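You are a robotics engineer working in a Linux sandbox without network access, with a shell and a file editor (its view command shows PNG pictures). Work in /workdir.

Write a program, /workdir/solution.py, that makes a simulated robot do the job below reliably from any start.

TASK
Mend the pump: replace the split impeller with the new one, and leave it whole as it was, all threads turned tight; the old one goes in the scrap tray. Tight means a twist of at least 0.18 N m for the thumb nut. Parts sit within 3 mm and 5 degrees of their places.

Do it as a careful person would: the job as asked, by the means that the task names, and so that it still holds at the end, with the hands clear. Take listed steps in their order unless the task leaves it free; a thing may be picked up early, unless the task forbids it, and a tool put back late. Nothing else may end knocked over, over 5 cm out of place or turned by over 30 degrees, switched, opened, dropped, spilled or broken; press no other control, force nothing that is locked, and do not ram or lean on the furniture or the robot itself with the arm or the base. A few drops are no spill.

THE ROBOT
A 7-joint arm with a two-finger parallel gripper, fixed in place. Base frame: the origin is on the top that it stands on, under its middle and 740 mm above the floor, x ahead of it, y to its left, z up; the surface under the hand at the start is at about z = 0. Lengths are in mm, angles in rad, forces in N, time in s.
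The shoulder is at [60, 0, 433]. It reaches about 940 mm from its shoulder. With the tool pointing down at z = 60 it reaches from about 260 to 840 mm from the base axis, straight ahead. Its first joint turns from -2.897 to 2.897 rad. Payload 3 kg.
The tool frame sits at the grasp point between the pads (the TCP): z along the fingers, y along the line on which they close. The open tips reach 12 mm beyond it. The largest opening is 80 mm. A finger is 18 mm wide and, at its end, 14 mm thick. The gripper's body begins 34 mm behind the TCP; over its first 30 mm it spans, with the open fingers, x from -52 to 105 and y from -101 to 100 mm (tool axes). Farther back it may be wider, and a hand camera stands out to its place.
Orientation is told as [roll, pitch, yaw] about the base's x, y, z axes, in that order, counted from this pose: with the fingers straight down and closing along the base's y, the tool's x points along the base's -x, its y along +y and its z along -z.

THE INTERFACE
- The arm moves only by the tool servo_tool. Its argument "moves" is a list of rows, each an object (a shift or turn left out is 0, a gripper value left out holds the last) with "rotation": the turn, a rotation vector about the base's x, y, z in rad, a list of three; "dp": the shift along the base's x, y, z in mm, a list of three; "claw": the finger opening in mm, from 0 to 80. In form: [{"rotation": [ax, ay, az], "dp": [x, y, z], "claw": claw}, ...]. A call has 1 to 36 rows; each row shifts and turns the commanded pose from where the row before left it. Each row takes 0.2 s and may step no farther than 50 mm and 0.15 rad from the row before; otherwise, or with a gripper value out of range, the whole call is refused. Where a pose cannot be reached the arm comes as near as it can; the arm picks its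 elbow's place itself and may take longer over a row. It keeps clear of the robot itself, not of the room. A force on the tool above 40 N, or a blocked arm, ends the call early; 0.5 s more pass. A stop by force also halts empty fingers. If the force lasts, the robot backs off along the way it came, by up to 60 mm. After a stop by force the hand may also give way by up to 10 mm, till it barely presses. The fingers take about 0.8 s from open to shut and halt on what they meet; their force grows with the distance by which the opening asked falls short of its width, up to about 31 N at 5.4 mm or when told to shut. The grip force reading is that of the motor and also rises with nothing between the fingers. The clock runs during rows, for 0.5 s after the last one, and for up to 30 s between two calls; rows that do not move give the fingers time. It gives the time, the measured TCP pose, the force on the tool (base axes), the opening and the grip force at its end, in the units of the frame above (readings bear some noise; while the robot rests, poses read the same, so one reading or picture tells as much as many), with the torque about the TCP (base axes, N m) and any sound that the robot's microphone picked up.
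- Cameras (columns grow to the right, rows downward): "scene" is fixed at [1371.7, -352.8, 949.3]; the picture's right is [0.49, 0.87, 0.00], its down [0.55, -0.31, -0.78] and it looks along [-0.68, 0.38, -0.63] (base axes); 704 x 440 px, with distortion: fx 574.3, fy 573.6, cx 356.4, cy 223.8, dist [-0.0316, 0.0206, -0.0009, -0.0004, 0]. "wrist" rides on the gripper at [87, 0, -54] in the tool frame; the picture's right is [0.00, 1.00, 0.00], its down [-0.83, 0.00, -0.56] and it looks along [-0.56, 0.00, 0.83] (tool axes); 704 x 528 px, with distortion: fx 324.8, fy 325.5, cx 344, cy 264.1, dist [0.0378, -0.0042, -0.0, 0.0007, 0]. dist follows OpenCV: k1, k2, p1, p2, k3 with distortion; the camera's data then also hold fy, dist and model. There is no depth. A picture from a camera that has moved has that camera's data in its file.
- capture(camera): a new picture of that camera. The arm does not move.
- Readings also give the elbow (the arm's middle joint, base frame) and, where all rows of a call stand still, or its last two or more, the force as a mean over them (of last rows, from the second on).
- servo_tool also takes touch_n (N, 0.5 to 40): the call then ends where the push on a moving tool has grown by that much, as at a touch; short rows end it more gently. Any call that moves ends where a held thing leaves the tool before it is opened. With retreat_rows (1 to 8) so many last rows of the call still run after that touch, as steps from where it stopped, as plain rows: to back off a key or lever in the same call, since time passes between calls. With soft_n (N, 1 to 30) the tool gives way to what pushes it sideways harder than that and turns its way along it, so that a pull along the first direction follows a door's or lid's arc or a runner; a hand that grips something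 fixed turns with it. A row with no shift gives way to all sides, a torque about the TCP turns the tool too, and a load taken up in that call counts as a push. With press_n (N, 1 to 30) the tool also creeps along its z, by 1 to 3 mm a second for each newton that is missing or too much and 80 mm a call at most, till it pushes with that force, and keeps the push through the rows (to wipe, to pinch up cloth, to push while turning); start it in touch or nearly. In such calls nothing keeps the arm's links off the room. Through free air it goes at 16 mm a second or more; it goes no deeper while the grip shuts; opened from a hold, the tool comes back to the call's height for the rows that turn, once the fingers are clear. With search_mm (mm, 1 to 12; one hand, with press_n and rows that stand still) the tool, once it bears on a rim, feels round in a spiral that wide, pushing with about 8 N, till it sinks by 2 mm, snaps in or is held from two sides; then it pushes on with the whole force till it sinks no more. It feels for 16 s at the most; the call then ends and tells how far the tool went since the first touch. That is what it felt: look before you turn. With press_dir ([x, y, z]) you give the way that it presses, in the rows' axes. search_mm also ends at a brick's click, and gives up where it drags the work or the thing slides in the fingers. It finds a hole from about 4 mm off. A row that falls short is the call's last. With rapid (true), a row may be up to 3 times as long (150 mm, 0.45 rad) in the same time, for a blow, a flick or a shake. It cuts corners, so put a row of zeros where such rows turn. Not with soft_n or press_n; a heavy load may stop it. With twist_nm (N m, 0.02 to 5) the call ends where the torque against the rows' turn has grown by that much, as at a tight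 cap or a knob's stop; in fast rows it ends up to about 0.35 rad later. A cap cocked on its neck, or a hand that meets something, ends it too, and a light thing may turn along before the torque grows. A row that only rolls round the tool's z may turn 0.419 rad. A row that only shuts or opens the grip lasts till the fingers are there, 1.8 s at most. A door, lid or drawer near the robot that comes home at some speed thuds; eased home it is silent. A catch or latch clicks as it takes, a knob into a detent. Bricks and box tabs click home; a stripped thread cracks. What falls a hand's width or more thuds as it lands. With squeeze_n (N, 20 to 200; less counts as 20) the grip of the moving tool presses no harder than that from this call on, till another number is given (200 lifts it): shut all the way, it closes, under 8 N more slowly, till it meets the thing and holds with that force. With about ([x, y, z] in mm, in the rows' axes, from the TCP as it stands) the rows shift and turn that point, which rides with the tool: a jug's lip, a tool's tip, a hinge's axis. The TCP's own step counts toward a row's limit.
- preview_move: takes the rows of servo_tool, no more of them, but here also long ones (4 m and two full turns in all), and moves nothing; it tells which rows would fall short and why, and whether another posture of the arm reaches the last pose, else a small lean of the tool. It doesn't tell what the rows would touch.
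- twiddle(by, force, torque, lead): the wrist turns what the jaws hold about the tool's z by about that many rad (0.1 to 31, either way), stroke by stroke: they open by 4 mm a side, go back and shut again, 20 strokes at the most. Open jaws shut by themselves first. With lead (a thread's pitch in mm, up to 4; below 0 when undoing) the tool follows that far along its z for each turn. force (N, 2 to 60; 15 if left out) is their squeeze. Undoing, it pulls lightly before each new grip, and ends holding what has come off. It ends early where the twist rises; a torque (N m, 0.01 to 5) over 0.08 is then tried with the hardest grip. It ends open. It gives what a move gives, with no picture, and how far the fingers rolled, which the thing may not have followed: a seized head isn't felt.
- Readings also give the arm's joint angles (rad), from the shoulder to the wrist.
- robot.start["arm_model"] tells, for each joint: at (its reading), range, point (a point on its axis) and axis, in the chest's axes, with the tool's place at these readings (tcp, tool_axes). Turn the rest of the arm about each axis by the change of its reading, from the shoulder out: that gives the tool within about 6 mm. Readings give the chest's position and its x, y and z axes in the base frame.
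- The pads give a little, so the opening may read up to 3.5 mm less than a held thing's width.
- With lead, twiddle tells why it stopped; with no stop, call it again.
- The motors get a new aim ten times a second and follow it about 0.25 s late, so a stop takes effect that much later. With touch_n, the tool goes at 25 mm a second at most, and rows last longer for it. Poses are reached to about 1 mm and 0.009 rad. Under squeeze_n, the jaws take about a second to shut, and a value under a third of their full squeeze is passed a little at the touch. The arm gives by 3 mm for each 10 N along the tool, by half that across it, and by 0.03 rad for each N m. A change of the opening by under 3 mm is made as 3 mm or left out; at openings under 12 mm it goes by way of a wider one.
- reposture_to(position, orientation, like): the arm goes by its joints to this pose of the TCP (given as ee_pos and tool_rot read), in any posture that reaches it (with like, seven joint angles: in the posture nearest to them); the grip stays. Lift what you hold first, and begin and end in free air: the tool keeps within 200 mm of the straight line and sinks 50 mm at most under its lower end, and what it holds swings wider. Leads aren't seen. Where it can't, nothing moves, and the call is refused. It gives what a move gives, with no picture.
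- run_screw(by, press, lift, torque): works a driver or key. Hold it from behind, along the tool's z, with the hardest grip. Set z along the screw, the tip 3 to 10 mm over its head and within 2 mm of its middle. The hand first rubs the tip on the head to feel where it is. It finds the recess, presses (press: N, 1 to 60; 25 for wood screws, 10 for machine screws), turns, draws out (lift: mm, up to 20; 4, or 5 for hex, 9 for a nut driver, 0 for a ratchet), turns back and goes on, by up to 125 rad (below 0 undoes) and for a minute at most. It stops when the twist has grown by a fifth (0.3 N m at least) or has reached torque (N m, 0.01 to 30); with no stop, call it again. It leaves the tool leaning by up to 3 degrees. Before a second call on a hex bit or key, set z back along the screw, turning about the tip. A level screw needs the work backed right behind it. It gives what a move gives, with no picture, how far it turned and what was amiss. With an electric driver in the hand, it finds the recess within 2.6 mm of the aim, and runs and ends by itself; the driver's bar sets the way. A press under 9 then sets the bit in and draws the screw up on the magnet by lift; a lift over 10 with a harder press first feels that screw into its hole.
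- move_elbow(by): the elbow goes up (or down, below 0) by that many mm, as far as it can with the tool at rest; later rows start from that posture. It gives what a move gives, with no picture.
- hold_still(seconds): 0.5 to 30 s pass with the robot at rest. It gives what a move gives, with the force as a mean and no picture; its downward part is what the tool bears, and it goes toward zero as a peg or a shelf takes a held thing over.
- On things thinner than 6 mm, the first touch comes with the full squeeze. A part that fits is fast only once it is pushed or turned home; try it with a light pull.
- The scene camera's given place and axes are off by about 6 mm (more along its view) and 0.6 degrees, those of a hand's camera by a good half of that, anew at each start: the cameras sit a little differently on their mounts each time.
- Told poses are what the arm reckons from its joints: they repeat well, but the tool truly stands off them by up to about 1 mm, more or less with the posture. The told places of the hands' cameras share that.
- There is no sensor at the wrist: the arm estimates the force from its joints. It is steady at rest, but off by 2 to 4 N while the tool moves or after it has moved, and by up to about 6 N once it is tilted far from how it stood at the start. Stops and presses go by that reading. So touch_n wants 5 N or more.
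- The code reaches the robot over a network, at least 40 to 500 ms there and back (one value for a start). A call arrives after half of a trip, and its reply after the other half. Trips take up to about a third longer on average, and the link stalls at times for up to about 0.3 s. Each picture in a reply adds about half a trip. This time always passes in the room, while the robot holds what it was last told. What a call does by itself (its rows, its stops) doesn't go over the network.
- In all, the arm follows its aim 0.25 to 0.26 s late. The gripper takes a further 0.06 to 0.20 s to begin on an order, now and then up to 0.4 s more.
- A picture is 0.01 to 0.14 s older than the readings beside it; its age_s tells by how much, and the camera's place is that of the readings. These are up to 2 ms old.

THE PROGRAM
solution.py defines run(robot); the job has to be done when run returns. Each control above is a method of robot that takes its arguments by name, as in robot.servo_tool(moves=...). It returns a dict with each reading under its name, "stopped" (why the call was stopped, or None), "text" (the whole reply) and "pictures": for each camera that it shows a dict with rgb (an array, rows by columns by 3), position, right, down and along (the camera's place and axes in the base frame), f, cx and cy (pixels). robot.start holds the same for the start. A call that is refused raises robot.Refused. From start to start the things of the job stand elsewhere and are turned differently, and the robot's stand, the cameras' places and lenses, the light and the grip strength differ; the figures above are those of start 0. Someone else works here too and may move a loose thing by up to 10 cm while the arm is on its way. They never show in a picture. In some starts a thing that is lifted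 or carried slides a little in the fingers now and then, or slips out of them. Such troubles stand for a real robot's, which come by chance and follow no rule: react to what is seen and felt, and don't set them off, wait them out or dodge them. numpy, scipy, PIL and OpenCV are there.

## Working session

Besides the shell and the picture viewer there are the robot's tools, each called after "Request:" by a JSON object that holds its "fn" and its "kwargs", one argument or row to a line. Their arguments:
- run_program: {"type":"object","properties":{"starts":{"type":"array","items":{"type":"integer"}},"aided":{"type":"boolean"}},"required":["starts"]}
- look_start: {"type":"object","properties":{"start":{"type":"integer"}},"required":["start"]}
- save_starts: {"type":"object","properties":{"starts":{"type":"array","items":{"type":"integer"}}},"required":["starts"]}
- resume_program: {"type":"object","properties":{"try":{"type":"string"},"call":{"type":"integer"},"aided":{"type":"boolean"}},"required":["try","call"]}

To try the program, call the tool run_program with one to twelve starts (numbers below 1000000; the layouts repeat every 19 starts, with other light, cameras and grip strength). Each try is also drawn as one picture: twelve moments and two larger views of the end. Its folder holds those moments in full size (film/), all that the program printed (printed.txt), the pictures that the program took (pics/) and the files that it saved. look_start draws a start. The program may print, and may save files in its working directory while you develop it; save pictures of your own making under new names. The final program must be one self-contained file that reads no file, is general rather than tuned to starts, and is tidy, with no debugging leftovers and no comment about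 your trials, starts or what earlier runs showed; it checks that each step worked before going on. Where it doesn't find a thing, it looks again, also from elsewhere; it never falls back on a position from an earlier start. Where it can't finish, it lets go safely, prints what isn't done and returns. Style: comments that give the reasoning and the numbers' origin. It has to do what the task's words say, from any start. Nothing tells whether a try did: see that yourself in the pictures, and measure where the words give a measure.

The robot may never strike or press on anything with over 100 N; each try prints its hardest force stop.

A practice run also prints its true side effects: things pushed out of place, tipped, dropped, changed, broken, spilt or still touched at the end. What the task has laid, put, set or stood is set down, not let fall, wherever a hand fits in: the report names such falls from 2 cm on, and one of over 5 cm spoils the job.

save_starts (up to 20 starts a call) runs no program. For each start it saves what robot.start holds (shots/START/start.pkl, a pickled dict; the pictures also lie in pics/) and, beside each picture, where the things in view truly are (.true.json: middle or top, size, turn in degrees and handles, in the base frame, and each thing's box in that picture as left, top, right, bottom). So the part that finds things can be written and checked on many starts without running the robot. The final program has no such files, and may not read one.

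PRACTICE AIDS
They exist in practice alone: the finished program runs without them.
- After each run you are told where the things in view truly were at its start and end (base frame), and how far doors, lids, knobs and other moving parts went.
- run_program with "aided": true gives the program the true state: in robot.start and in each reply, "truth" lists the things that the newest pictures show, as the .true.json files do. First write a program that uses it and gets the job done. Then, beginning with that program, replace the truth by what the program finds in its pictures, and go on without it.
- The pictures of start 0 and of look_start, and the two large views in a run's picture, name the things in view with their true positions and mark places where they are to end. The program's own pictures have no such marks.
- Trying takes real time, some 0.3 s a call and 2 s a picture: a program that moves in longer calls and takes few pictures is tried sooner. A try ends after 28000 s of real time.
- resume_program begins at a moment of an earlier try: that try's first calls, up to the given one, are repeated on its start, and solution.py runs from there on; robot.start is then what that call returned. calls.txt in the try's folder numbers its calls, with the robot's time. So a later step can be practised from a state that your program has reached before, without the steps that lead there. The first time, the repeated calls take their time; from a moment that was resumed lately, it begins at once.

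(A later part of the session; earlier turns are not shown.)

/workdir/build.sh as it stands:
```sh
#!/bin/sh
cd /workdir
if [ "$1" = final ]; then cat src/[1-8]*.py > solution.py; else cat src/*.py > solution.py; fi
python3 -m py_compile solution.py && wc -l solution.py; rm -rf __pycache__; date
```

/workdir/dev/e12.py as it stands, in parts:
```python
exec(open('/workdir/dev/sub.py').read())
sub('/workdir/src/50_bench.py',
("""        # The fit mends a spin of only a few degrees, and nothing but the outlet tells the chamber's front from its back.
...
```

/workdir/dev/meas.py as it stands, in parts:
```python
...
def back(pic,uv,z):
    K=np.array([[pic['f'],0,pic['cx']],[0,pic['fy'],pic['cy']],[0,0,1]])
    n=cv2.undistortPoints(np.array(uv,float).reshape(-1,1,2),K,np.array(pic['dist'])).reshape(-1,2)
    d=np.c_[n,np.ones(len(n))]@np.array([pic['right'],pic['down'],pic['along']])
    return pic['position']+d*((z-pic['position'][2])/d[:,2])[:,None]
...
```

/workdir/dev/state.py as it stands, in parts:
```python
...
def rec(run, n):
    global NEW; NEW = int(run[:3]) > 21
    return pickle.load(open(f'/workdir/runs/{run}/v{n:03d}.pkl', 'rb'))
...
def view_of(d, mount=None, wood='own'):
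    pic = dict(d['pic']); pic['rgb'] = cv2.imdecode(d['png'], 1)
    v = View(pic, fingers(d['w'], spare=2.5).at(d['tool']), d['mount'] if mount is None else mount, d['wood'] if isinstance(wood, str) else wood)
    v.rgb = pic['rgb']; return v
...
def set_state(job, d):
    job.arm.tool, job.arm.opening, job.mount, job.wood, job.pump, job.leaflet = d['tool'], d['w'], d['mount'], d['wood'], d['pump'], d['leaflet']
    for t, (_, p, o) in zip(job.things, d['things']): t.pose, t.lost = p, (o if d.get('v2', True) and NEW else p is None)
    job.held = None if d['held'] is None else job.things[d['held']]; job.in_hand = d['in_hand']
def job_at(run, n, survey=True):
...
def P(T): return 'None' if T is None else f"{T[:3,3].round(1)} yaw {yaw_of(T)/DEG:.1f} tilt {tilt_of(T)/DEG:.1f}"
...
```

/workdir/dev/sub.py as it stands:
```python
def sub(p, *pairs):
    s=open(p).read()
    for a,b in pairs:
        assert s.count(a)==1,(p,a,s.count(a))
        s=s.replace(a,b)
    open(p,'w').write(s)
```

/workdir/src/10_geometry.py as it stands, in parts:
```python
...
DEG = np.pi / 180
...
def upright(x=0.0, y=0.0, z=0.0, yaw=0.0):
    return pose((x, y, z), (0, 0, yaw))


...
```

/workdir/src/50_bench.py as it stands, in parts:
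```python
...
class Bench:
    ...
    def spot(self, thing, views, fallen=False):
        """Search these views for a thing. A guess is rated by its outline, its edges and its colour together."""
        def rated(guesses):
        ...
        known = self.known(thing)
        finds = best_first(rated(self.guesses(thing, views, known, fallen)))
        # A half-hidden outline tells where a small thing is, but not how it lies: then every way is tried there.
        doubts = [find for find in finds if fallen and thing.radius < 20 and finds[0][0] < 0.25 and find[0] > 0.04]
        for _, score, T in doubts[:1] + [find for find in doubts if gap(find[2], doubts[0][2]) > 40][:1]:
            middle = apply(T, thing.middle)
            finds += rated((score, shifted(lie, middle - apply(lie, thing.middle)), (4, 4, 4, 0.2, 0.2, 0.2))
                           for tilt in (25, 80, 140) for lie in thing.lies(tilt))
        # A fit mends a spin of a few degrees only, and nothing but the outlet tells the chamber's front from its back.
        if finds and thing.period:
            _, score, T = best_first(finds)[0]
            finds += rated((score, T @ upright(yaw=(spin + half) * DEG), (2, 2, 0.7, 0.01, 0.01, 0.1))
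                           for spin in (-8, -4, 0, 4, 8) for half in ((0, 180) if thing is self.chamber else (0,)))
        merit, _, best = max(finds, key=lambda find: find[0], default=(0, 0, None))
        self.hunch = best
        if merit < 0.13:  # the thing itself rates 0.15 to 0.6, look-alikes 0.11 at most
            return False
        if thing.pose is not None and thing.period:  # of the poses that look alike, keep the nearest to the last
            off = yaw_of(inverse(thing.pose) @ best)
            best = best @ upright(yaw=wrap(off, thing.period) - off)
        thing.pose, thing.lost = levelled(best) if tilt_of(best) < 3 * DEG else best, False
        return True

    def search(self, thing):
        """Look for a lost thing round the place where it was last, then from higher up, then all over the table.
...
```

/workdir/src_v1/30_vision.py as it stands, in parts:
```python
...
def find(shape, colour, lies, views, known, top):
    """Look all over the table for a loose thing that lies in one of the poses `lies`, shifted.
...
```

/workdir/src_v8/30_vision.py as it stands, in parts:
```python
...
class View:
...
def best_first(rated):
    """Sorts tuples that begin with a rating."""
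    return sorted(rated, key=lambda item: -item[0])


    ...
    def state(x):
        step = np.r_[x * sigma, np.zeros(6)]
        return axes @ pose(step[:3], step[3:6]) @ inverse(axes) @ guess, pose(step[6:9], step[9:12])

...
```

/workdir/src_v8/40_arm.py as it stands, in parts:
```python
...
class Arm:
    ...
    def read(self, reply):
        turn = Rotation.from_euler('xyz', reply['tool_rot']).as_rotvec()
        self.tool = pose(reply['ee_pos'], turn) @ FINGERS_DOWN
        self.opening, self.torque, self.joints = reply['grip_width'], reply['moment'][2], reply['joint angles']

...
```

```bash
cd /workdir && cat > dev/e13.py <<'EOF'
exec(open('/workdir/dev/sub.py').read())
sub('/workdir/src/50_bench.py',
("""        # A fit mends a spin of a few degrees only, and nothing but the outlet tells the chamber's front from its back.
        if finds and thing.period:
            _, score, T = best_first(finds)[0]
            finds += rated((score, T @ upright(yaw=(spin + half) * DEG), (2, 2, 0.7, 0.01, 0.01, 0.1))
                           for spin in (-8, -4, 0, 4, 8) for half in ((0, 180) if thing is self.chamber else (0,)))
        merit, _, best = max(finds, key=lambda find: find[0], default=(0, 0, None))
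        self.hunch = best
        if merit < 0.13:  # the thing itself rates 0.15 to 0.6, look-alikes 0.11 at most
            return False
""", """        merit, score, self.hunch = max(finds, key=lambda find: find[0], default=(0, 0, None))
        if merit < 0.13:  # the thing itself rates 0.15 to 0.6, look-alikes 0.11 at most
            return False
        # A fit mends a spin of a few degrees only, and nothing but the outlet tells the chamber's front from its back.
        finds += rated((score, self.hunch @ upright(yaw=(spin + half) * DEG), (2, 2, 0.7, 0.01, 0.01, 0.1))
                       for spin in (-8, -4, 0, 4, 8) if thing.period
                       for half in ((0, 180) if thing is self.chamber else (0,)))
        _, _, best = best_first(finds)[0]
"""))
EOF
python3 dev/e13.py; awk 'length>120 {print FILENAME": "FNR}' src/[1-8]*.py
cat > dev/regspot.py <<'EOF'
exec(open('/workdir/dev/state.py').read())
import re
half=int(sys.argv[1])
runs=[r.split('/')[3] for r in sorted(glob.glob('/workdir/runs/04[016]_*/log.txt'))][half::2]
for run in runs:
    last=0; job=None
    for l in open(f'/workdir/runs/{run}/log.txt'):
        m=re.search(r'LOOK (\d+)',l)
        if m: last=int(m[1])
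        m=re.search(r'SPOT (.*) views (\d+) fallen (\w+) -> True (.*) cpu',l)
        if m and last>12 and m[1]!='thumb nut':
            if job is None: job=job_at(run,last)
            d=rec(run,last); set_state(job,d)
            thing=[t for t in job.things if t.name==m[1]][0]
            if job.held is thing: job.held=None
            views=[view_of(rec(run,k)) for k in range(last-int(m[2])+1,last+1)]
            ok=job.spot(thing,views,m[3]=='True')
            print(run,last,m[1],m[2],'old',m[4],'new',P(thing.pose) if ok else None,l.split('cpu')[1][5:].strip(),flush=True)
EOF
(timeout 550 python3 dev/regspot.py 0 > dev/o0.txt 2>&1 & timeout 550 python3 dev/regspot.py 1 > dev/o1.txt 2>&1; wait); cat dev/o0.txt dev/o1.txt | cut -c1-210
```

```text
041_start212 26 pump chamber 4 old [339.9 349.5   0.1] yaw -41.0 tilt 0.0 new [339.9 349.5   0.1] yaw -41.0 tilt 0.0 | T [345.0, 345.0, 13.0] yaw -41.0 tilt 0
041_start214 34 new impeller 4 old [418.9 351.8   0.4] yaw 5.1 tilt 0.0 new [418.9 351.8   0.4] yaw 5.0 tilt 0.0 | T [418.0, 351.0, 11.0] yaw -115.0 tilt 0
041_start214 40 new impeller 4 old [417.7 355.9   0.4] yaw 4.8 tilt 0.0 new [417.7 355.9   0.4] yaw 4.8 tilt 0.0 | T [417.0, 355.0, 11.0] yaw -115.0 tilt 0
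041_start216 22 inlet cover 4 old [514.   44.9  21.7] yaw -2.8 tilt 179.7 new [514.   44.8  21.7] yaw -2.8 tilt 179.7 | T [515.0, 47.0, 11.0] yaw -3.0 tilt 180
041_start216 28 pump chamber 4 old [390.1 109.5   0.2] yaw -20.1 tilt 0.0 new [390.1 109.5   0.2] yaw -20.1 tilt 0.0 | T [397.0, 109.0, 13.0] yaw -20.0 tilt 0
041_start216 48 inlet cover 4 old [ 63.2 425.1  21.1] yaw -41.7 tilt 179.6 new [ 63.2 425.1  21.1] yaw -41.7 tilt 179.6 | T [63.0, 426.0, 11.0] yaw 138.0 tilt 180
041_start216 56 inlet cover 4 old [ 55.6 397.6  21.1] yaw 125.0 tilt 179.4 new [ 55.6 397.6  21.1] yaw 125.0 tilt 179.4 | T [55.0, 399.0, 11.0] yaw -55.0 tilt 180
041_start216 64 inlet cover 4 old [  6.6 392.1  23.9] yaw -90.5 tilt 129.3 new [  6.6 392.1  23.9] yaw -90.5 tilt 129.3 | T [13.0, 389.0, 16.0] yaw 90.0 tilt 130
041_start216 72 inlet cover 4 old [ 38.5 418.6  21.2] yaw 87.3 tilt 179.7 new [ 38.5 418.6  21.2] yaw 87.3 tilt 179.7 | T [38.0, 420.0, 11.0] yaw -93.0 tilt 180
041_start216 76 inlet cover 4 old [ 38.5 418.5  21.8] yaw 87.3 tilt 179.2 new [ 38.5 418.5  21.8] yaw 87.3 tilt 179.2 | T [38.0, 420.0, 11.0] yaw -93.0 tilt 180
041_start216 84 inlet cover 4 old [ 38.8 423.6  21.2] yaw -108.4 tilt 179.9 new [ 38.8 423.6  21.2] yaw -108.4 tilt 179.9 | T [39.0, 425.0, 11.0] yaw 72.0 tilt 180
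041_start216 92 inlet cover 4 old [ 21.1 411.9  23.9] yaw -42.6 tilt 129.4 new [ 21.1 411.9  23.9] yaw -42.6 tilt 129.4 | T [29.0, 415.0, 16.0] yaw 138.0 tilt 130
041_start216 97 inlet cover 4 old [ 12.6 405.6  23.9] yaw -48.5 tilt 129.4 new [ 12.7 405.7  23.9] yaw -48.0 tilt 129.4 | T [20.0, 408.0, 16.0] yaw 132.0 tilt 130
041_start216 102 inlet cover 4 old [  3.8 403.8  23.9] yaw -48.8 tilt 129.5 new [  3.8 403.8  23.9] yaw -48.8 tilt 129.5 | T [11.0, 406.0, 16.0] yaw 132.0 tilt 130
041_start216 107 inlet cover 4 old [-12.6 408.   23.9] yaw -31.7 tilt 129.4 new [-12.6 408.1  23.9] yaw -31.3 tilt 129.5 | T [-6.0, 413.0, 16.0] yaw 149.0 tilt 130
041_start216 112 inlet cover 4 old [-22.1 405.9  24. ] yaw -29.4 tilt 129.3 new [-22.1 405.9  24. ] yaw -29.4 tilt 129.3 | T [-15.0, 411.0, 16.0] yaw 151.0 tilt 130
041_start216 117 inlet cover 4 old [-31.3 400.2  23.9] yaw -30.5 tilt 129.6 new [-31.3 400.2  23.9] yaw -30.5 tilt 129.6 | T [-25.0, 405.0, 16.0] yaw 150.0 tilt 130
041_start216 122 inlet cover 4 old [-37.6 396.9  23.9] yaw -30.1 tilt 129.4 new [-37.6 396.9  23.9] yaw -30.1 tilt 129.4 | T [-31.0, 402.0, 16.0] yaw 150.0 tilt 130
041_start216 127 inlet cover 4 old [-44.7 390.9  23.8] yaw -36.1 tilt 130.0 new [-44.7 390.9  23.8] yaw -36.1 tilt 130.0 | T [-37.0, 391.0, 17.0] yaw 144.0 tilt 131
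041_start216 135 inlet cover 4 old [ 58.5 432.4  21.1] yaw -53.7 tilt 179.7 new [ 58.5 432.4  21.1] yaw -53.7 tilt 179.8 | T [58.0, 434.0, 11.0] yaw -54.0 tilt 180
041_start216 143 inlet cover 4 old [ 39.5 420.8  21.3] yaw -30.4 tilt 179.7 new [ 39.5 420.8  21.3] yaw -30.4 tilt 179.7 | T [39.0, 422.0, 11.0] yaw -30.0 tilt 180
041_start216 151 inlet cover 4 old [ 29.4 412.3  23.9] yaw 84.9 tilt 129.4 new [ 29.4 412.3  23.9] yaw 84.9 tilt 129.4 | T [36.0, 408.0, 16.0] yaw 85.0 tilt 130
041_start216 159 inlet cover 4 old [ 33.4 415.9  21.5] yaw -27.5 tilt 179.3 new [ 33.4 415.9  21.5] yaw -27.5 tilt 179.4 | T [33.0, 417.0, 11.0] yaw -27.0 tilt 180
041_start216 163 inlet cover 4 old [ 33.7 415.9  21.2] yaw -27.5 tilt 179.6 new [ 33.7 415.9  21.2] yaw -27.5 tilt 179.6 | T [33.0, 417.0, 11.0] yaw -27.0 tilt 180
041_start216 171 inlet cover 4 old [ 49.2 432.4  21.3] yaw 143.6 tilt 179.7 new [ 49.2 432.5  21.3] yaw 143.6 tilt 179.7 | T [49.0, 434.0, 11.0] yaw -36.0 tilt 180
041_start216 179 inlet cover 4 old [-16.8 498.   23.8] yaw -103.3 tilt 129.9 new [-16.8 498.   23.8] yaw -103.3 tilt 129.9 | T [-10.0, 495.0, 17.0] yaw 77.0 tilt 131
041_start216 187 inlet cover 4 old [ 62.6 396.6  21.1] yaw 128.4 tilt 179.8 new [ 62.6 396.6  21.1] yaw 128.4 tilt 179.8 | T [62.0, 398.0, 11.0] yaw -51.0 tilt 180
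041_start216 195 inlet cover 4 old [ 17.6 424.9  23.9] yaw 126.1 tilt 130.0 new [ 17.6 424.9  23.9] yaw 126.1 tilt 130.0 | T [25.0, 423.0, 17.0] yaw -54.0 tilt 131
041_start216 199 inlet cover 4 old [ 17.8 425.   24.1] yaw 126.1 tilt 129.8 new [ 17.8 425.   24. ] yaw 126.6 tilt 129.9 | T [25.0, 423.0, 17.0] yaw -54.0 tilt 131
041_start216 207 inlet cover 4 old [ 49.3 426.8  24.1] yaw -70.6 tilt 130.0 new [ 49.3 426.8  24.1] yaw -70.6 tilt 130.0 | T [57.0, 429.0, 17.0] yaw 110.0 tilt 131
041_start216 212 inlet cover 4 old [ 43.1 425.2  23.8] yaw -65.2 tilt 130.0 new [ 43.1 425.2  23.8] yaw -65.2 tilt 130.0 | T [49.0, 422.0, 17.0] yaw 115.0 tilt 131
041_start216 220 inlet cover 4 old [ 66.2 429.7  21.3] yaw -49.6 tilt 179.3 new [ 66.2 429.7  21.3] yaw -49.6 tilt 179.3 | T [66.0, 431.0, 11.0] yaw -49.0 tilt 180
041_start216 228 inlet cover 4 old [ 57.5 421.3  21.3] yaw -30.0 tilt 179.4 new [ 57.5 421.3  21.3] yaw -30.0 tilt 179.4 | T [57.0, 423.0, 11.0] yaw -30.0 tilt 180
041_start216 236 inlet cover 4 old [ 11.1 450.5  23.8] yaw 70.7 tilt 130.4 new [ 11.1 450.5  23.8] yaw 70.7 tilt 130.4 | T [9.0, 459.0, 17.0] yaw 71.0 tilt 131
041_start216 244 inlet cover 4 old [ 60.3 422.2  24.2] yaw -63.1 tilt 130.0 new [ 60.3 422.2  24.2] yaw -63.1 tilt 130.0 | T [68.0, 425.0, 17.0] yaw 117.0 tilt 131
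041_start218 26 pump chamber 4 old [536.1 -94.7   0.1] yaw -39.8 tilt 0.0 new [536.1 -94.7   0.1] yaw -39.9 tilt 0.0 | T [542.0, -99.0, 13.0] yaw -40.0 tilt 0
041_start218 32 split impeller 4 old [523.3 157.    9.3] yaw -10.4 tilt 0.0 new [523.3 157.    9.3] yaw -10.4 tilt 0.0 | T [524.0, 157.0, 21.0] yaw -10.0 tilt 0
041_start220 22 inlet cover 4 old [384.2 -70.4   0.2] yaw -40.1 tilt 0.0 new [384.2 -70.3   0.2] yaw -40.1 tilt 0.0 | T [384.0, -71.0, 11.0] yaw -40.0 tilt 0
041_start220 44 inlet cover 4 old [412.    3.2   0.2] yaw -8.5 tilt 0.0 new [412.    3.2   0.2] yaw -8.5 tilt 0.0 | T [412.0, 3.0, 11.0] yaw -8.0 tilt 0
041_start222 36 new impeller 4 old [443.5 453.8   0. ] yaw 17.4 tilt 0.0 new [443.5 453.8   0. ] yaw 17.4 tilt 0.0 | T [443.0, 453.0, 11.0] yaw 77.0 tilt 0
046_start224 22 inlet cover 4 old [637.3  44.2   0.1] yaw -19.4 tilt 0.0 new [637.3  44.2   0.1] yaw -19.4 tilt 0.0 | T [637.0, 44.0, 11.0] yaw -19.0 tilt 0
040_start1013 23 inlet cover 4 old [457.8   4.8   0.1] yaw -84.3 tilt 0.0 new [457.8   4.8   0.1] yaw -84.3 tilt 0.0 
041_start213 24 inlet cover 4 old [379.7 354.5   0.1] yaw 20.1 tilt 0.0 new [379.7 354.5   0.1] yaw 20.1 tilt 0.0 | T [380.0, 355.0, 11.0] yaw 20.0 tilt 0
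041_start215 24 inlet cover 4 old [655.4   5.5   0.2] yaw -22.7 tilt 0.0 new [655.4   5.5   0.2] yaw -22.7 tilt 0.0 | T [655.0, 5.0, 11.0] yaw -23.0 tilt 0
041_start217 22 inlet cover 4 old [601.1  59.1   0.1] yaw -22.6 tilt 0.0 new [601.1  59.1   0.1] yaw -22.6 tilt 0.0 | T [601.0, 59.0, 11.0] yaw -23.0 tilt 0
041_start217 36 new impeller 4 old [491.3 128.6   6. ] yaw -3.0 tilt 19.5 new [491.2 128.5   5.9] yaw -2.9 tilt 19.5 | T [491.0, 125.0, 16.0] yaw 118.0 tilt 19
041_start219 38 pump chamber 4 old [400.6   4.9   0.3] yaw -19.8 tilt 0.0 new [400.6   4.9   0.3] yaw -19.8 tilt 0.0 | T [407.0, 3.0, 13.0] yaw -20.0 tilt 0
041_start219 52 pump chamber 4 old [389.5  12.9   0.1] yaw -52.2 tilt 0.0 new [389.5  12.9   0.1] yaw -52.2 tilt 0.0 | T [394.0, 8.0, 13.0] yaw -52.0 tilt 0
041_start221 24 inlet cover 4 old [574.7 -31.3   0.1] yaw -21.0 tilt 0.0 new [574.7 -31.3   0.1] yaw -21.0 tilt 0.0 | T [575.0, -30.0, 11.0] yaw -21.0 tilt 0
041_start223 22 inlet cover 4 old [461.3 -21.7   0.1] yaw -47.8 tilt 0.0 new [461.3 -21.7   0.1] yaw -47.8 tilt 0.0 | T [461.0, -21.0, 11.0] yaw -48.0 tilt 0
041_start223 31 new impeller 1 old [663.8  75.7   0.1] yaw 13.4 tilt 0.0 new [663.8  75.7   0.1] yaw 13.4 tilt 0.0 | T [664.0, 76.0, 11.0] yaw -47.0 tilt 0
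041_start223 37 new impeller 4 old [647.8  82.4   0.7] yaw 11.6 tilt 0.0 new [647.8  82.4   0.7] yaw 11.6 tilt 0.0 | T [648.0, 83.0, 11.0] yaw -49.0 tilt 0
046_start225 30 split impeller 4 old [712.1 130.8   0.2] yaw -0.0 tilt 0.0 new [712.1 130.8   0.2] yaw -0.1 tilt 0.0 | T [711.0, 133.0, 11.0] yaw 0.0 tilt 0
```

```bash
cd /workdir && ./build.sh && grep -n "^DROPS" solution.py
```

```text
1911 solution.py
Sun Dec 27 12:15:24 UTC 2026
1846:DROPS = 1
```

Request:
{"fn": "run_program", "kwargs": {
  "starts": [236,237,238,239,240,241,242,243,244,245,246,247],
  "aided": true
}}

```text
start 236: the program ran to its end; ended at 858 s after 471 calls; force stops 0; side effects: none; picture: runs/047_start236/film.png
truly, at the start (base frame, mm): new impeller middle [482.0, 300.0, 11.0], turned 132.0 degrees; pump chamber middle [507.0, 195.0, 83.0], turned 0.0 degrees; inlet cover middle [500.0, 195.0, 106.0], turned 0.0 degrees; thumb nut middle [528.0, 223.0, 118.0], turned 0.0 degrees; thumb nut middle [472.0, 167.0, 118.0], turned 0.0 degrees; split impeller middle [500.0, 195.0, 84.0], turned 0.0 degrees; scrap tray top [683.0, 250.0, 4.0], turned -99.0 degrees; pump leaflet middle [429.0, 446.0, 133.0], turned 2.0 degrees; scrap tray middle [683.0, 250.0, 15.0], turned -99.0 degrees
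truly, at the end (base frame, mm): new impeller middle [500.0, 194.0, 84.0], turned 121.0 degrees; pump chamber middle [508.0, 195.0, 83.0], turned 0.0 degrees; inlet cover middle [500.0, 194.0, 106.0], turned 0.0 degrees; thumb nut middle [528.0, 223.0, 118.0], turned -98.0 degrees; thumb nut middle [472.0, 167.0, 118.0], turned -152.0 degrees; split impeller middle [681.0, 251.0, 15.0], turned 0.0 degrees; scrap tray top [683.0, 250.0, 4.0], turned -99.0 degrees; pump leaflet middle [429.0, 446.0, 133.0], turned 2.0 degrees; scrap tray middle [683.0, 250.0, 15.0], turned -99.0 degrees; purple cotton reel middle [680.0, -55.0, 28.0], turned -1.0 degrees
TEST DROP new impeller [485. 308. 161.]
Trying again, because test drop.
A thumb nut is tight, at 0.33 N m.
A thumb nut is tight, at 0.38 N m.
The pump is mended.

start 237: the program ran to its end; ended at 630 s after 278 calls; force stops 0; side effects: drain nut0 is still touched; picture: runs/047_start237/film.png
truly, at the start (base frame, mm): new impeller middle [426.0, 78.0, 11.0], turned 46.0 degrees; pump chamber middle [457.0, 195.0, 83.0], turned 0.0 degrees; inlet cover middle [450.0, 195.0, 106.0], turned 0.0 degrees; thumb nut middle [478.0, 223.0, 118.0], turned 0.0 degrees; thumb nut middle [422.0, 167.0, 118.0], turned 0.0 degrees; scrap tray top [598.0, 120.0, 4.0], turned 91.0 degrees; green cotton reel middle [270.0, -135.0, 28.0], turned -3.0 degrees; purple cotton reel middle [630.0, -55.0, 28.0], turned -1.0 degrees
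truly, at the end (base frame, mm): pump chamber middle [457.0, 195.0, 83.0], turned 0.0 degrees; inlet cover middle [451.0, 195.0, 107.0], turned 0.0 degrees; thumb nut middle [403.0, -19.0, 284.0], turned 76.0 degrees; thumb nut middle [490.0, -5.0, 16.0], turned -157.0 degrees; split impeller middle [598.0, 117.0, 15.0], turned -20.0 degrees; scrap tray top [598.0, 120.0, 4.0], turned 91.0 degrees; green cotton reel middle [270.0, -135.0, 28.0], turned -3.0 degrees; purple cotton reel middle [630.0, -55.0, 28.0], turned -1.0 degrees; scrap tray middle [598.0, 120.0, 15.0], turned 91.0 degrees
TEST DROP thumb nut [483. 125. 172.]
Trying again, because test drop.
Trying again, because the arm did not get where it was sent (out of reach).
Trying again, because the arm did not get where it was sent (out of reach).
Trying again, because the arm did not get where it was sent (out of reach).
Trying again, because the arm did not get where it was sent (out of reach).
Trying again, because the arm did not get where it was sent (out of reach).
Trying again, because the arm did not get where it was sent (out of reach).
Trying again, because the arm did not get where it was sent (out of reach).
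Trying again, because the arm did not get where it was sent (out of reach).
Trying again, because the arm did not get where it was sent (out of reach).
Trying again, because the arm did not get where it was sent (out of reach).
Trying again, because the arm did not get where it was sent (out of reach).
Stopped, because the arm did not get where it was sent (out of reach). Not done: fit the thumb nut; fit the thumb nut; see that the pump is whole
Not done: put down the last part, because the arm did not get where it was sent (out of reach)

start 238: the program ran to its end; ended at 1266 s after 323 calls; force stops 0; side effects: none; picture: runs/047_start238/film.png
truly, at the start (base frame, mm): new impeller middle [513.0, 268.0, 11.0], turned -40.0 degrees; pump chamber middle [507.0, 145.0, 83.0], turned 0.0 degrees; inlet cover middle [500.0, 145.0, 106.0], turned 0.0 degrees; thumb nut middle [528.0, 173.0, 118.0], turned 0.0 degrees; thumb nut middle [472.0, 117.0, 118.0], turned 0.0 degrees; scrap tray top [770.0, 21.0, 4.0], turned 162.0 degrees; green cotton reel middle [320.0, -185.0, 28.0], turned -3.0 degrees; purple cotton reel middle [680.0, -105.0, 28.0], turned -1.0 degrees
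truly, at the end (base frame, mm): new impeller middle [513.0, 268.0, 11.0], turned -40.0 degrees; pump chamber middle [588.0, 59.0, 13.0], turned -28.0 degrees; inlet cover middle [582.0, 62.0, 37.0], turned -28.0 degrees; thumb nut middle [501.0, 5.0, 16.0], turned -155.0 degrees; thumb nut middle [405.0, 5.0, 16.0], turned -175.0 degrees; split impeller middle [500.0, 144.0, 84.0], turned 0.0 degrees; scrap tray top [770.0, 21.0, 4.0], turned 162.0 degrees; pump leaflet middle [502.0, 430.0, 133.0], turned -3.0 degrees
TEST DROP inlet cover [584.  56. 101.]
Trying again, because test drop.
Trying again, because the pump chamber is not between the fingers.
Stopped, because the pump chamber cannot be found. Not done: take off the pump chamber; put the split impeller in the tray; fit the new impeller; fit the pump chamber; fit the inlet cover; fit the thumb nut; fit the thumb nut; see that the pump is whole

start 239: the program ran to its end; ended at 755 s after 430 calls; force stops 0; side effects: none; picture: runs/047_start239/film.png
truly, at the start (base frame, mm): new impeller middle [571.0, 55.0, 11.0], turned 77.0 degrees; pump chamber middle [457.0, 145.0, 83.0], turned 0.0 degrees; inlet cover middle [450.0, 145.0, 106.0], turned 0.0 degrees; thumb nut middle [478.0, 173.0, 118.0], turned 0.0 degrees; thumb nut middle [422.0, 117.0, 118.0], turned 0.0 degrees; split impeller middle [450.0, 145.0, 84.0], turned 0.0 degrees; scrap tray top [614.0, 205.0, 4.0], turned -59.0 degrees; purple cotton reel middle [630.0, -105.0, 28.0], turned -1.0 degrees; scrap tray middle [614.0, 205.0, 15.0], turned -59.0 degrees
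truly, at the end (base frame, mm): new impeller middle [450.0, 144.0, 84.0], turned 120.0 degrees; pump chamber middle [457.0, 145.0, 83.0], turned 0.0 degrees; inlet cover middle [451.0, 145.0, 106.0], turned 0.0 degrees; thumb nut middle [478.0, 173.0, 118.0], turned -141.0 degrees; thumb nut middle [422.0, 117.0, 118.0], turned -71.0 degrees; split impeller middle [614.0, 204.0, 15.0], turned 20.0 degrees; scrap tray top [614.0, 205.0, 4.0], turned -59.0 degrees; scrap tray middle [614.0, 205.0, 15.0], turned -59.0 degrees; pump leaflet middle [446.0, 460.0, 133.0], turned 1.0 degrees; purple cotton reel middle [630.0, -105.0, 28.0], turned -1.0 degrees
TEST DROP thumb nut [449.   5. 101.]
Trying again, because test drop.
A thumb nut is tight, at 0.32 N m.
A thumb nut is tight, at 0.37 N m.
The pump is mended.

start 240: the program ran to its end; ended at 859 s after 457 calls; force stops 0; side effects: none; picture: runs/047_start240/film.png
truly, at the start (base frame, mm): new impeller middle [516.0, 199.0, 11.0], turned -76.0 degrees; pump chamber middle [457.0, 95.0, 83.0], turned 0.0 degrees; inlet cover middle [450.0, 95.0, 106.0], turned 0.0 degrees; thumb nut middle [478.0, 123.0, 118.0], turned 0.0 degrees; thumb nut middle [422.0, 67.0, 118.0], turned 0.0 degrees; scrap tray top [700.0, 155.0, 4.0], turned 0.0 degrees; pump leaflet middle [373.0, 379.0, 133.0], turned 9.0 degrees
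truly, at the end (base frame, mm): new impeller middle [450.0, 94.0, 84.0], turned -121.0 degrees; pump chamber middle [456.0, 95.0, 83.0], turned 0.0 degrees; inlet cover middle [450.0, 95.0, 106.0], turned 0.0 degrees; thumb nut middle [478.0, 123.0, 118.0], turned -109.0 degrees; thumb nut middle [422.0, 67.0, 118.0], turned -75.0 degrees; split impeller middle [698.0, 158.0, 15.0], turned 5.0 degrees; scrap tray top [700.0, 155.0, 4.0], turned 0.0 degrees; pump leaflet middle [373.0, 379.0, 133.0], turned 9.0 degrees; scrap tray middle [700.0, 155.0, 15.0], turned 0.0 degrees; purple cotton reel middle [630.0, -155.0, 28.0], turned -1.0 degrees
TEST DROP inlet cover [448.  95. 161.]
Trying again, because test drop.
A thumb nut is tight, at 0.25 N m.
A thumb nut is tight, at 0.41 N m.
The pump is mended.

start 241: the program ran to its end; ended at 868 s after 478 calls; force stops 0; side effects: none; picture: runs/047_start241/film.png
truly, at the start (base frame, mm): new impeller middle [444.0, 456.0, 11.0], turned 76.0 degrees; pump chamber middle [362.0, 355.0, 83.0], turned 45.0 degrees; inlet cover middle [357.0, 350.0, 106.0], turned 45.0 degrees; thumb nut middle [357.0, 390.0, 118.0], turned 45.0 degrees; thumb nut middle [357.0, 310.0, 118.0], turned 45.0 degrees; scrap tray top [491.0, 569.0, 4.0], turned 45.0 degrees; pump leaflet middle [186.0, 610.0, 133.0], turned 48.0 degrees
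truly, at the end (base frame, mm): new impeller middle [357.0, 350.0, 84.0], turned 104.0 degrees; pump chamber middle [362.0, 355.0, 83.0], turned 45.0 degrees; inlet cover middle [358.0, 351.0, 106.0], turned 45.0 degrees; thumb nut middle [357.0, 390.0, 118.0], turned -100.0 degrees; thumb nut middle [357.0, 310.0, 118.0], turned -141.0 degrees; split impeller middle [491.0, 567.0, 15.0], turned 41.0 degrees; scrap tray top [491.0, 569.0, 4.0], turned 45.0 degrees; pump leaflet middle [186.0, 610.0, 133.0], turned 48.0 degrees; scrap tray middle [491.0, 569.0, 15.0], turned 45.0 degrees; purple cotton reel middle [661.0, 301.0, 28.0], turned 44.0 degrees
TEST DROP thumb nut [491. 322. 173.]
Trying again, because test drop.
A thumb nut is tight, at 0.27 N m.
A thumb nut is tight, at 0.31 N m.
The pump is mended.

start 242: the program ran to its end; ended at 823 s after 443 calls; force stops 0; side effects: none; picture: runs/047_start242/film.png
truly, at the start (base frame, mm): new impeller middle [621.0, 107.0, 11.0], turned -60.0 degrees; pump chamber middle [507.0, 145.0, 83.0], turned 0.0 degrees; inlet cover middle [500.0, 145.0, 106.0], turned 0.0 degrees; thumb nut middle [528.0, 173.0, 118.0], turned 0.0 degrees; thumb nut middle [472.0, 117.0, 118.0], turned 0.0 degrees; split impeller middle [500.0, 145.0, 84.0], turned 0.0 degrees; scrap tray top [683.0, -16.0, 4.0], turned -178.0 degrees; pump leaflet middle [566.0, 320.0, 133.0], turned -1.0 degrees
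truly, at the end (base frame, mm): new impeller middle [500.0, 145.0, 84.0], turned 1.0 degrees; pump chamber middle [507.0, 145.0, 83.0], turned 0.0 degrees; inlet cover middle [501.0, 145.0, 106.0], turned 0.0 degrees; thumb nut middle [528.0, 173.0, 118.0], turned -103.0 degrees; thumb nut middle [472.0, 117.0, 118.0], turned -173.0 degrees; split impeller middle [683.0, -17.0, 15.0], turned 161.0 degrees; scrap tray top [683.0, -16.0, 4.0], turned -178.0 degrees; pump leaflet middle [566.0, 320.0, 133.0], turned -1.0 degrees; scrap tray middle [683.0, -16.0, 15.0], turned -178.0 degrees; purple cotton reel middle [680.0, -105.0, 28.0], turned -1.0 degrees
TEST DROP split impeller [680. -19. 102.]
Trying again, because test drop.
A thumb nut is tight, at 0.39 N m.
A thumb nut is tight, at 0.27 N m.
The pump is mended.

start 243: the program ran to its end; ended at 809 s after 433 calls; force stops 0; side effects: none; picture: runs/047_start243/film.png
truly, at the start (base frame, mm): new impeller middle [493.0, 154.0, 11.0], turned 120.0 degrees; pump chamber middle [357.0, 145.0, 83.0], turned 0.0 degrees; inlet cover middle [350.0, 145.0, 106.0], turned 0.0 degrees; thumb nut middle [378.0, 173.0, 118.0], turned 0.0 degrees; thumb nut middle [322.0, 117.0, 118.0], turned 0.0 degrees; scrap tray top [489.0, 12.0, 4.0], turned 146.0 degrees; pump leaflet middle [427.0, 392.0, 133.0], turned -12.0 degrees
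truly, at the end (base frame, mm): new impeller middle [350.0, 145.0, 84.0], turned 179.0 degrees; pump chamber middle [357.0, 145.0, 83.0], turned 0.0 degrees; inlet cover middle [351.0, 145.0, 106.0], turned 0.0 degrees; thumb nut middle [378.0, 173.0, 118.0], turned -65.0 degrees; thumb nut middle [322.0, 117.0, 118.0], turned -135.0 degrees; split impeller middle [488.0, 15.0, 15.0], turned -19.0 degrees; scrap tray top [489.0, 12.0, 4.0], turned 146.0 degrees; pump leaflet middle [427.0, 392.0, 133.0], turned -12.0 degrees; scrap tray middle [489.0, 12.0, 15.0], turned 146.0 degrees; purple cotton reel middle [530.0, -105.0, 28.0], turned -1.0 degrees
TEST DROP inlet cover [642.  31. 161.]
Trying again, because test drop.
A thumb nut is tight, at 0.33 N m.
A thumb nut is tight, at 0.36 N m.
The pump is mended.

start 244: the program ran to its end; ended at 1070 s after 574 calls; force stops 0; side effects: none; picture: runs/047_start244/film.png
truly, at the start (base frame, mm): new impeller middle [655.0, 200.0, 11.0], turned -121.0 degrees; pump chamber middle [557.0, 95.0, 83.0], turned 0.0 degrees; inlet cover middle [550.0, 95.0, 106.0], turned 0.0 degrees; thumb nut middle [578.0, 123.0, 118.0], turned 0.0 degrees; thumb nut middle [522.0, 67.0, 118.0], turned 0.0 degrees; split impeller middle [550.0, 95.0, 84.0], turned 0.0 degrees; scrap tray top [800.0, 155.0, 4.0], turned 0.0 degrees; purple cotton reel middle [730.0, -155.0, 28.0], turned -1.0 degrees; green cotton reel middle [370.0, -235.0, 28.0], turned -3.0 degrees
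truly, at the end (base frame, mm): new impeller middle [550.0, 95.0, 84.0], turned -120.0 degrees; pump chamber middle [556.0, 95.0, 83.0], turned 0.0 degrees; inlet cover middle [551.0, 95.0, 106.0], turned 0.0 degrees; thumb nut middle [578.0, 123.0, 118.0], turned 154.0 degrees; thumb nut middle [522.0, 67.0, 118.0], turned -38.0 degrees; split impeller middle [799.0, 154.0, 15.0], turned 0.0 degrees; scrap tray top [800.0, 155.0, 4.0], turned 0.0 degrees; pump leaflet middle [621.0, 400.0, 133.0], turned -2.0 degrees; scrap tray middle [800.0, 155.0, 15.0], turned 0.0 degrees; purple cotton reel middle [730.0, -155.0, 28.0], turned -1.0 degrees
TEST DROP thumb nut [385.  95. 154.]
Trying again, because test drop.
Trying again, because the arm did not get where it was sent (stopped in row 9: the held thing left the tool; the commanded pose is now the measured one).
Trying again, because the arm did not get where it was sent (stopped in row 14: the held thing left the tool; the commanded pose is now the measured one).
A thumb nut is tight, at 0.31 N m.
A thumb nut is tight, at 0.37 N m.
The pump is mended.

start 245: the program ran to its end; ended at 948 s after 467 calls; force stops 0; side effects: none; picture: runs/047_start245/film.png
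truly, at the start (base frame, mm): new impeller middle [266.0, 586.0, 11.0], turned 76.0 degrees; pump chamber middle [155.0, 457.0, 83.0], turned 90.0 degrees; inlet cover middle [155.0, 450.0, 106.0], turned 90.0 degrees; thumb nut middle [127.0, 478.0, 118.0], turned 90.0 degrees; thumb nut middle [183.0, 422.0, 118.0], turned 90.0 degrees; split impeller middle [155.0, 450.0, 84.0], turned 90.0 degrees; scrap tray top [95.0, 700.0, 4.0], turned 90.0 degrees; pump leaflet middle [-75.0, 547.0, 133.0], turned 91.0 degrees; purple cotton reel middle [405.0, 630.0, 28.0], turned 89.0 degrees
truly, at the end (base frame, mm): new impeller middle [155.0, 450.0, 84.0], turned 90.0 degrees; pump chamber middle [155.0, 457.0, 83.0], turned 90.0 degrees; inlet cover middle [155.0, 451.0, 106.0], turned 90.0 degrees; thumb nut middle [127.0, 478.0, 118.0], turned -36.0 degrees; thumb nut middle [183.0, 422.0, 118.0], turned -39.0 degrees; split impeller middle [96.0, 700.0, 15.0], turned 140.0 degrees; scrap tray top [95.0, 700.0, 4.0], turned 90.0 degrees; pump leaflet middle [-75.0, 547.0, 133.0], turned 91.0 degrees; scrap tray middle [95.0, 700.0, 15.0], turned 90.0 degrees; purple cotton reel middle [405.0, 630.0, 28.0], turned 89.0 degrees
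TEST DROP thumb nut [126. 477. 273.]
Trying again, because test drop.
Trying again, because the arm did not get where it was sent (stopped in row 5: the held thing left the tool; the commanded pose is now the measured one).
A thumb nut is tight, at 0.36 N m.
A thumb nut is tight, at 0.36 N m.
The pump is mended.

start 246: the program ran to its end; ended at 1226 s after 320 calls; force stops 0; side effects: none; picture: runs/047_start246/film.png
truly, at the start (base frame, mm): new impeller middle [642.0, 43.0, 11.0], turned 16.0 degrees; pump chamber middle [457.0, 145.0, 83.0], turned 0.0 degrees; inlet cover middle [450.0, 145.0, 106.0], turned 0.0 degrees; thumb nut middle [478.0, 173.0, 118.0], turned 0.0 degrees; thumb nut middle [422.0, 117.0, 118.0], turned 0.0 degrees; split impeller middle [450.0, 145.0, 84.0], turned 0.0 degrees; scrap tray top [610.0, 216.0, 4.0], turned -57.0 degrees; purple cotton reel middle [630.0, -105.0, 28.0], turned -1.0 degrees; scrap tray middle [610.0, 216.0, 15.0], turned -57.0 degrees
truly, at the end (base frame, mm): new impeller middle [450.0, 144.0, 84.0], turned 63.0 degrees; pump chamber middle [401.0, -140.0, 30.0], turned -118.0 degrees; inlet cover middle [295.0, 236.0, 11.0], turned 20.0 degrees; thumb nut middle [374.0, -176.0, 12.0], turned 140.0 degrees; thumb nut middle [550.0, 0.0, 16.0], turned -121.0 degrees; green cotton reel middle [270.0, -185.0, 28.0], turned -3.0 degrees; purple cotton reel middle [630.0, -105.0, 28.0], turned -1.0 degrees
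TEST DROP pump chamber [436.  99. 162.]
Trying again, because test drop.
Trying again, because there is no room to take the pump chamber.
Trying again, because there is no room to take the pump chamber.
Trying again, because there is no room to take the pump chamber.
Trying again, because there is no room to take the pump chamber.
Trying again, because there is no room to take the pump chamber.
Trying again, because there is no room to take the pump chamber.
Trying again, because there is no room to take the pump chamber.
Trying again, because there is no room to take the pump chamber.
Trying again, because there is no room to take the pump chamber.
Trying again, because there is no room to take the pump chamber.
Trying again, because there is no room to take the pump chamber.
Stopped, because there is no room to take the pump chamber. Not done: fit the pump chamber; fit the inlet cover; fit the thumb nut; fit the thumb nut; see that the pump is whole

start 247: the program ran to its end; ended at 783 s after 434 calls; force stops 0; side effects: none; picture: runs/047_start247/film.png
truly, at the start (base frame, mm): new impeller middle [421.0, 57.0, 11.0], turned 112.0 degrees; pump chamber middle [557.0, 145.0, 83.0], turned 0.0 degrees; inlet cover middle [550.0, 145.0, 106.0], turned 0.0 degrees; thumb nut middle [578.0, 173.0, 118.0], turned 0.0 degrees; thumb nut middle [522.0, 117.0, 118.0], turned 0.0 degrees; scrap tray top [694.0, 194.0, 4.0], turned 112.0 degrees; green cotton reel middle [370.0, -185.0, 28.0], turned -3.0 degrees; purple cotton reel middle [730.0, -105.0, 28.0], turned -1.0 degrees
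truly, at the end (base frame, mm): new impeller middle [550.0, 145.0, 84.0], turned 60.0 degrees; pump chamber middle [557.0, 145.0, 83.0], turned 0.0 degrees; inlet cover middle [550.0, 146.0, 106.0], turned 0.0 degrees; thumb nut middle [578.0, 173.0, 118.0], turned -80.0 degrees; thumb nut middle [522.0, 117.0, 118.0], turned -172.0 degrees; split impeller middle [696.0, 195.0, 15.0], turned 1.0 degrees; scrap tray top [694.0, 194.0, 4.0], turned 112.0 degrees; scrap tray middle [694.0, 194.0, 15.0], turned 112.0 degrees; pump leaflet middle [636.0, 464.0, 133.0], turned -2.0 degrees; purple cotton reel middle [730.0, -105.0, 28.0], turned -1.0 degrees
TEST DROP pump chamber [506.  52. 162.]
Trying again, because test drop.
A thumb nut is tight, at 0.46 N m.
A thumb nut is tight, at 0.28 N m.
The pump is mended.
```

```bash
cd /workdir && L=$(grep -n "TROUBLE the arm did not" runs/047_start237/log.txt | head -1 | cut -d: -f1); sed -n "$((L-32)),$((L+28))p" runs/047_start237/log.txt | cut -c1-330
```

```text
put_on(thumb nut) call 215 t 482.6
  pick(thumb nut, ()) call 215 t 482.6
    reach(thumb nut, .) call 215 t 482.6
      choose_grasp(thumb nut) -> [ 0.   0.  31.5] yaw -65.0 tilt 165.0 w 26
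      >216  1 [0. 0. 0.]  -> [451.1, 195.1, 160.8] [0.0, 0.0, -2.896] w 43.6 F [1.3, 1.7, -0.1] Mz -0.19 q3 0.475 q5 -0.482 q7 -2.574
      >217  21 [ 37.5 -80.6 -85.8]  -> [489.6, 114.3, 74.9] [-0.003, -0.263, 2.009] w 43.6 F [2.0, 1.4, 1.0] Mz 0.2 q3 0.4 q5 0.112 q7 -2.023
      LOOK 43 (call 218) T: thumb nut [484.0, 125.0] z [0.0, 32.0] yaw -145.0 tilt 0
        ~fit 0.94 moved [-0.1  0.  -0. ] [ 0.  0. -0.]
      match(thumb nut) -> [483.6 125.1  -0. ] yaw -0.0 tilt 0.0
      >219  3 [ -2.7   3.7 -14.4]  -> [486.0, 118.4, 59.8] [-0.003, -0.263, 2.009] w 43.6 F [2.5, 2.1, 0.6] Mz 0.05 q3 0.384 q5 0.101 q7 -2.016
      >220  3 [ 0.9 -0.4  0.7]  -> [487.0, 117.7, 60.9] [-0.003, -0.263, 2.009] w 43.6 F [1.8, 2.2, 1.4] Mz -0.05 q3 0.384 q5 0.101 q7 -2.018
      >221  8 [ -3.4   7.4 -29.4] {'touch_n': 12} -> [484.6, 125.2, 31.6] [0.005, -0.26, 2.007] w 43.6 F [1.2, 2.2, -0.3] Mz 0.21 q3 0.346 q5 0.086 q7 -1.998
      LOOK 44 (call 222) T: thumb nut [484.0, 125.0] z [0.0, 32.0] yaw -145.0 tilt 0
        ~fit 0.75 moved [ 0.1  0.3 -0. ] [ 0.  0. -0.]
      match(thumb nut) -> [483.7 125.4  -0.1] yaw -0.0 tilt 0.0
      >223  3 [-0.9  0.2 -0.1]  -> [483.2, 125.0, 30.7] [0.003, -0.26, 1.998] w 43.6 F [2.2, 2.1, 0.4] Mz 0.21 q3 0.347 q5 0.087 q7 -1.993
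      >224  3 [0.5 0.4 0.8]  -> [484.0, 125.6, 31.6] [-0.004, -0.264, 2.009] w 43.6 F [1.3, 2.2, 1.9] Mz -0.04 q3 0.356 q5 0.084 q7 -2.004
    >225  1 [0. 0. 0.]  -> [484.0, 125.6, 31.7] [-0.004, -0.264, 2.009] w 24.8 F [1.2, 2.0, 2.2] Mz -0.04 q3 0.356 q5 0.084 q7 -2.004
    >226  12 [  4.8 -10.7  43.4] {'touch_n': 16} -> [488.8, 115.1, 75.4] [-0.004, -0.264, 2.009] w 24.8 F [0.3, 2.6, 1.6] Mz -0.17 q3 0.393 q5 0.141 q7 -2.044
  park(thumb nut) call 226 t 506.2
    choose_goal(.) -> [390. -20.   0.] yaw -140.0 tilt 0.0
    carry(thumb nut, [390. -20.   0.] yaw -140.0 tilt 0.0, 70) call 226 t 506.2
      >227  29 [ -98.9 -135.5   26.4]  -> [389.7, -21.2, 101.7] [-0.007, -0.258, -0.428] w 24.8 F [-1.2, 0.9, 1.6] Mz -0.07 q3 0.354 q5 0.588 q7 -0.068
      LOOK 45 (call 228) T: thumb nut [389.0, -22.0] z [70.0, 102.0] yaw 76.0 tilt 1
      ~fit 0.65 moved [-1.1 -0.4  1. ] [0.5 1.5 0.8]
    match(thumb nut) -> [388.6 -21.3  70.9] yaw -138.8 tilt 2.0
    ~fit 0.67 moved [-0.1  0.  -0.3] [ 0.  -0.  -0.1]
    IN HAND [ 8.2 -0.3 30. ] change [-0.1 -0.9 -0.6] [ 0.  -0.  -0.8]
    is_clear(.) -> True
    set_down(thumb nut, .) call 228 t 513.6
      choose_goal(.) -> [390. -20.   0.] yaw -140.0 tilt 0.0
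      >229  7 [  0.5   1.5 -56.6]  -> [390.6, -19.4, 78.7] [0.004, -0.265, -0.449] w 24.8 F [-1.2, 1.4, -0.6] Mz -0.07 q3 -0.209 q5 0.028 q7 0.524 ## out of reach, approached as far as the arm can: row 4 (row 4: joint 6 at its end (1 is at the shoulder); short by 15.0 mm and 0.0 rad)
      !! TROUBLE the arm did not get where it was sent (out of reach)
back_off(thumb nut) call 229 t 516.0
  >230  14 [-9.8  8.2 67.6] {'touch_n': 20} -> [380.7, -11.4, 146.2] [0.003, -0.267, -0.451] w 24.8 F [-0.6, 0.7, 0.4] Mz -0.15 q3 -0.298 q5 0.164 q7 0.419
put_on(thumb nut) call 230 t 519.6
  park(thumb nut) call 230 t 519.6
    choose_goal(.) -> [390. -20.   0.] yaw -140.0 tilt 0.0
    carry(thumb nut, [390. -20.   0.] yaw -140.0 tilt 0.0, 70) call 230 t 519.6
      >231  10 [  9.5  -8.3 -45.1]  -> [390.4, -19.2, 101.1] [0.0, -0.265, -0.45] w 24.8 F [0.4, -0.2, 0.3] Mz 0.07 q3 -0.222 q5 0.058 q7 0.49
      LOOK 46 (call 232) T: thumb nut [390.0, -19.0] z [69.0, 101.0] yaw 74.0 tilt 0
      ~fit 0.66 moved [-0.7  0.5 -0.2] [ 0.8  1.3 -0.6]
    match(thumb nut) -> [389.5 -19.   69.8] yaw -140.7 tilt 1.5
    ~fit 0.65 moved [-0.1  0.1 -0.3] [-0.  0.  0.]
    IN HAND [ 8.4 -0.2 30.5] change [0.2 0.1 0.5] [-0.  -0.   0.6]
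    is_clear(.) -> True
    set_down(thumb nut, .) call 232 t 522.8
      choose_goal(.) -> [390. -20.   0.] yaw -140.0 tilt 0.0
      >233  7 [ -0.1  -0.6 -55.5]  -> [390.3, -20.6, 72.4] [-0.009, -0.263, -0.44] w 24.8 F [-0.8, 0.3, 0.2] Mz 0.0 q3 -0.281 q5 -0.044 q7 0.599 ## out of reach, approached as far as the arm can: row 4 (row 4: joint 6 at its end (1 is at the shoulder); short by 8.0 mm and 0.0 rad)
      !! TROUBLE the arm did not get where it was sent (out of reach)
back_off(thumb nut) call 233 t 525.3
  >234  14 [-14.2   8.5  67.6] {'touch_n': 20} -> [377.0, -11.9, 139.4] [-0.005, -0.255, -0.44] w 24.8 F [-0.7, -1.6, 0.1] Mz -0.11 q3 -0.382 q5 0.059 q7 0.494
put_on(thumb nut) call 234 t 528.9
  park(thumb nut) call 234 t 528.9
    choose_goal(.) -> [390. -20.   0.] yaw -140.0 tilt 0.0
    carry(thumb nut, [390. -20.   0.] yaw -140.0 tilt 0.0, 70) call 234 t 528.9
      >235  8 [ 13.3  -7.9 -37.8]  -> [389.7, -20.1, 101.2] [-0.002, -0.264, -0.433] w 24.8 F [0.7, 0.5, 0.8] Mz -0.04 q3 -0.304 q5 -0.03 q7 0.552
      LOOK 47 (call 236) T: thumb nut [390.0, -20.0] z [69.0, 102.0] yaw 75.0 tilt 0
      ~fit 0.67 moved [-0.4  0.9  0.6] [ 0.8  1.4 -0.5]
    match(thumb nut) -> [389.  -19.4  70.2] yaw -140.2 tilt 1.6
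    ~fit 0.65 moved [-0.1  0.1 -0.3] [-0.   0.   0.1]
```

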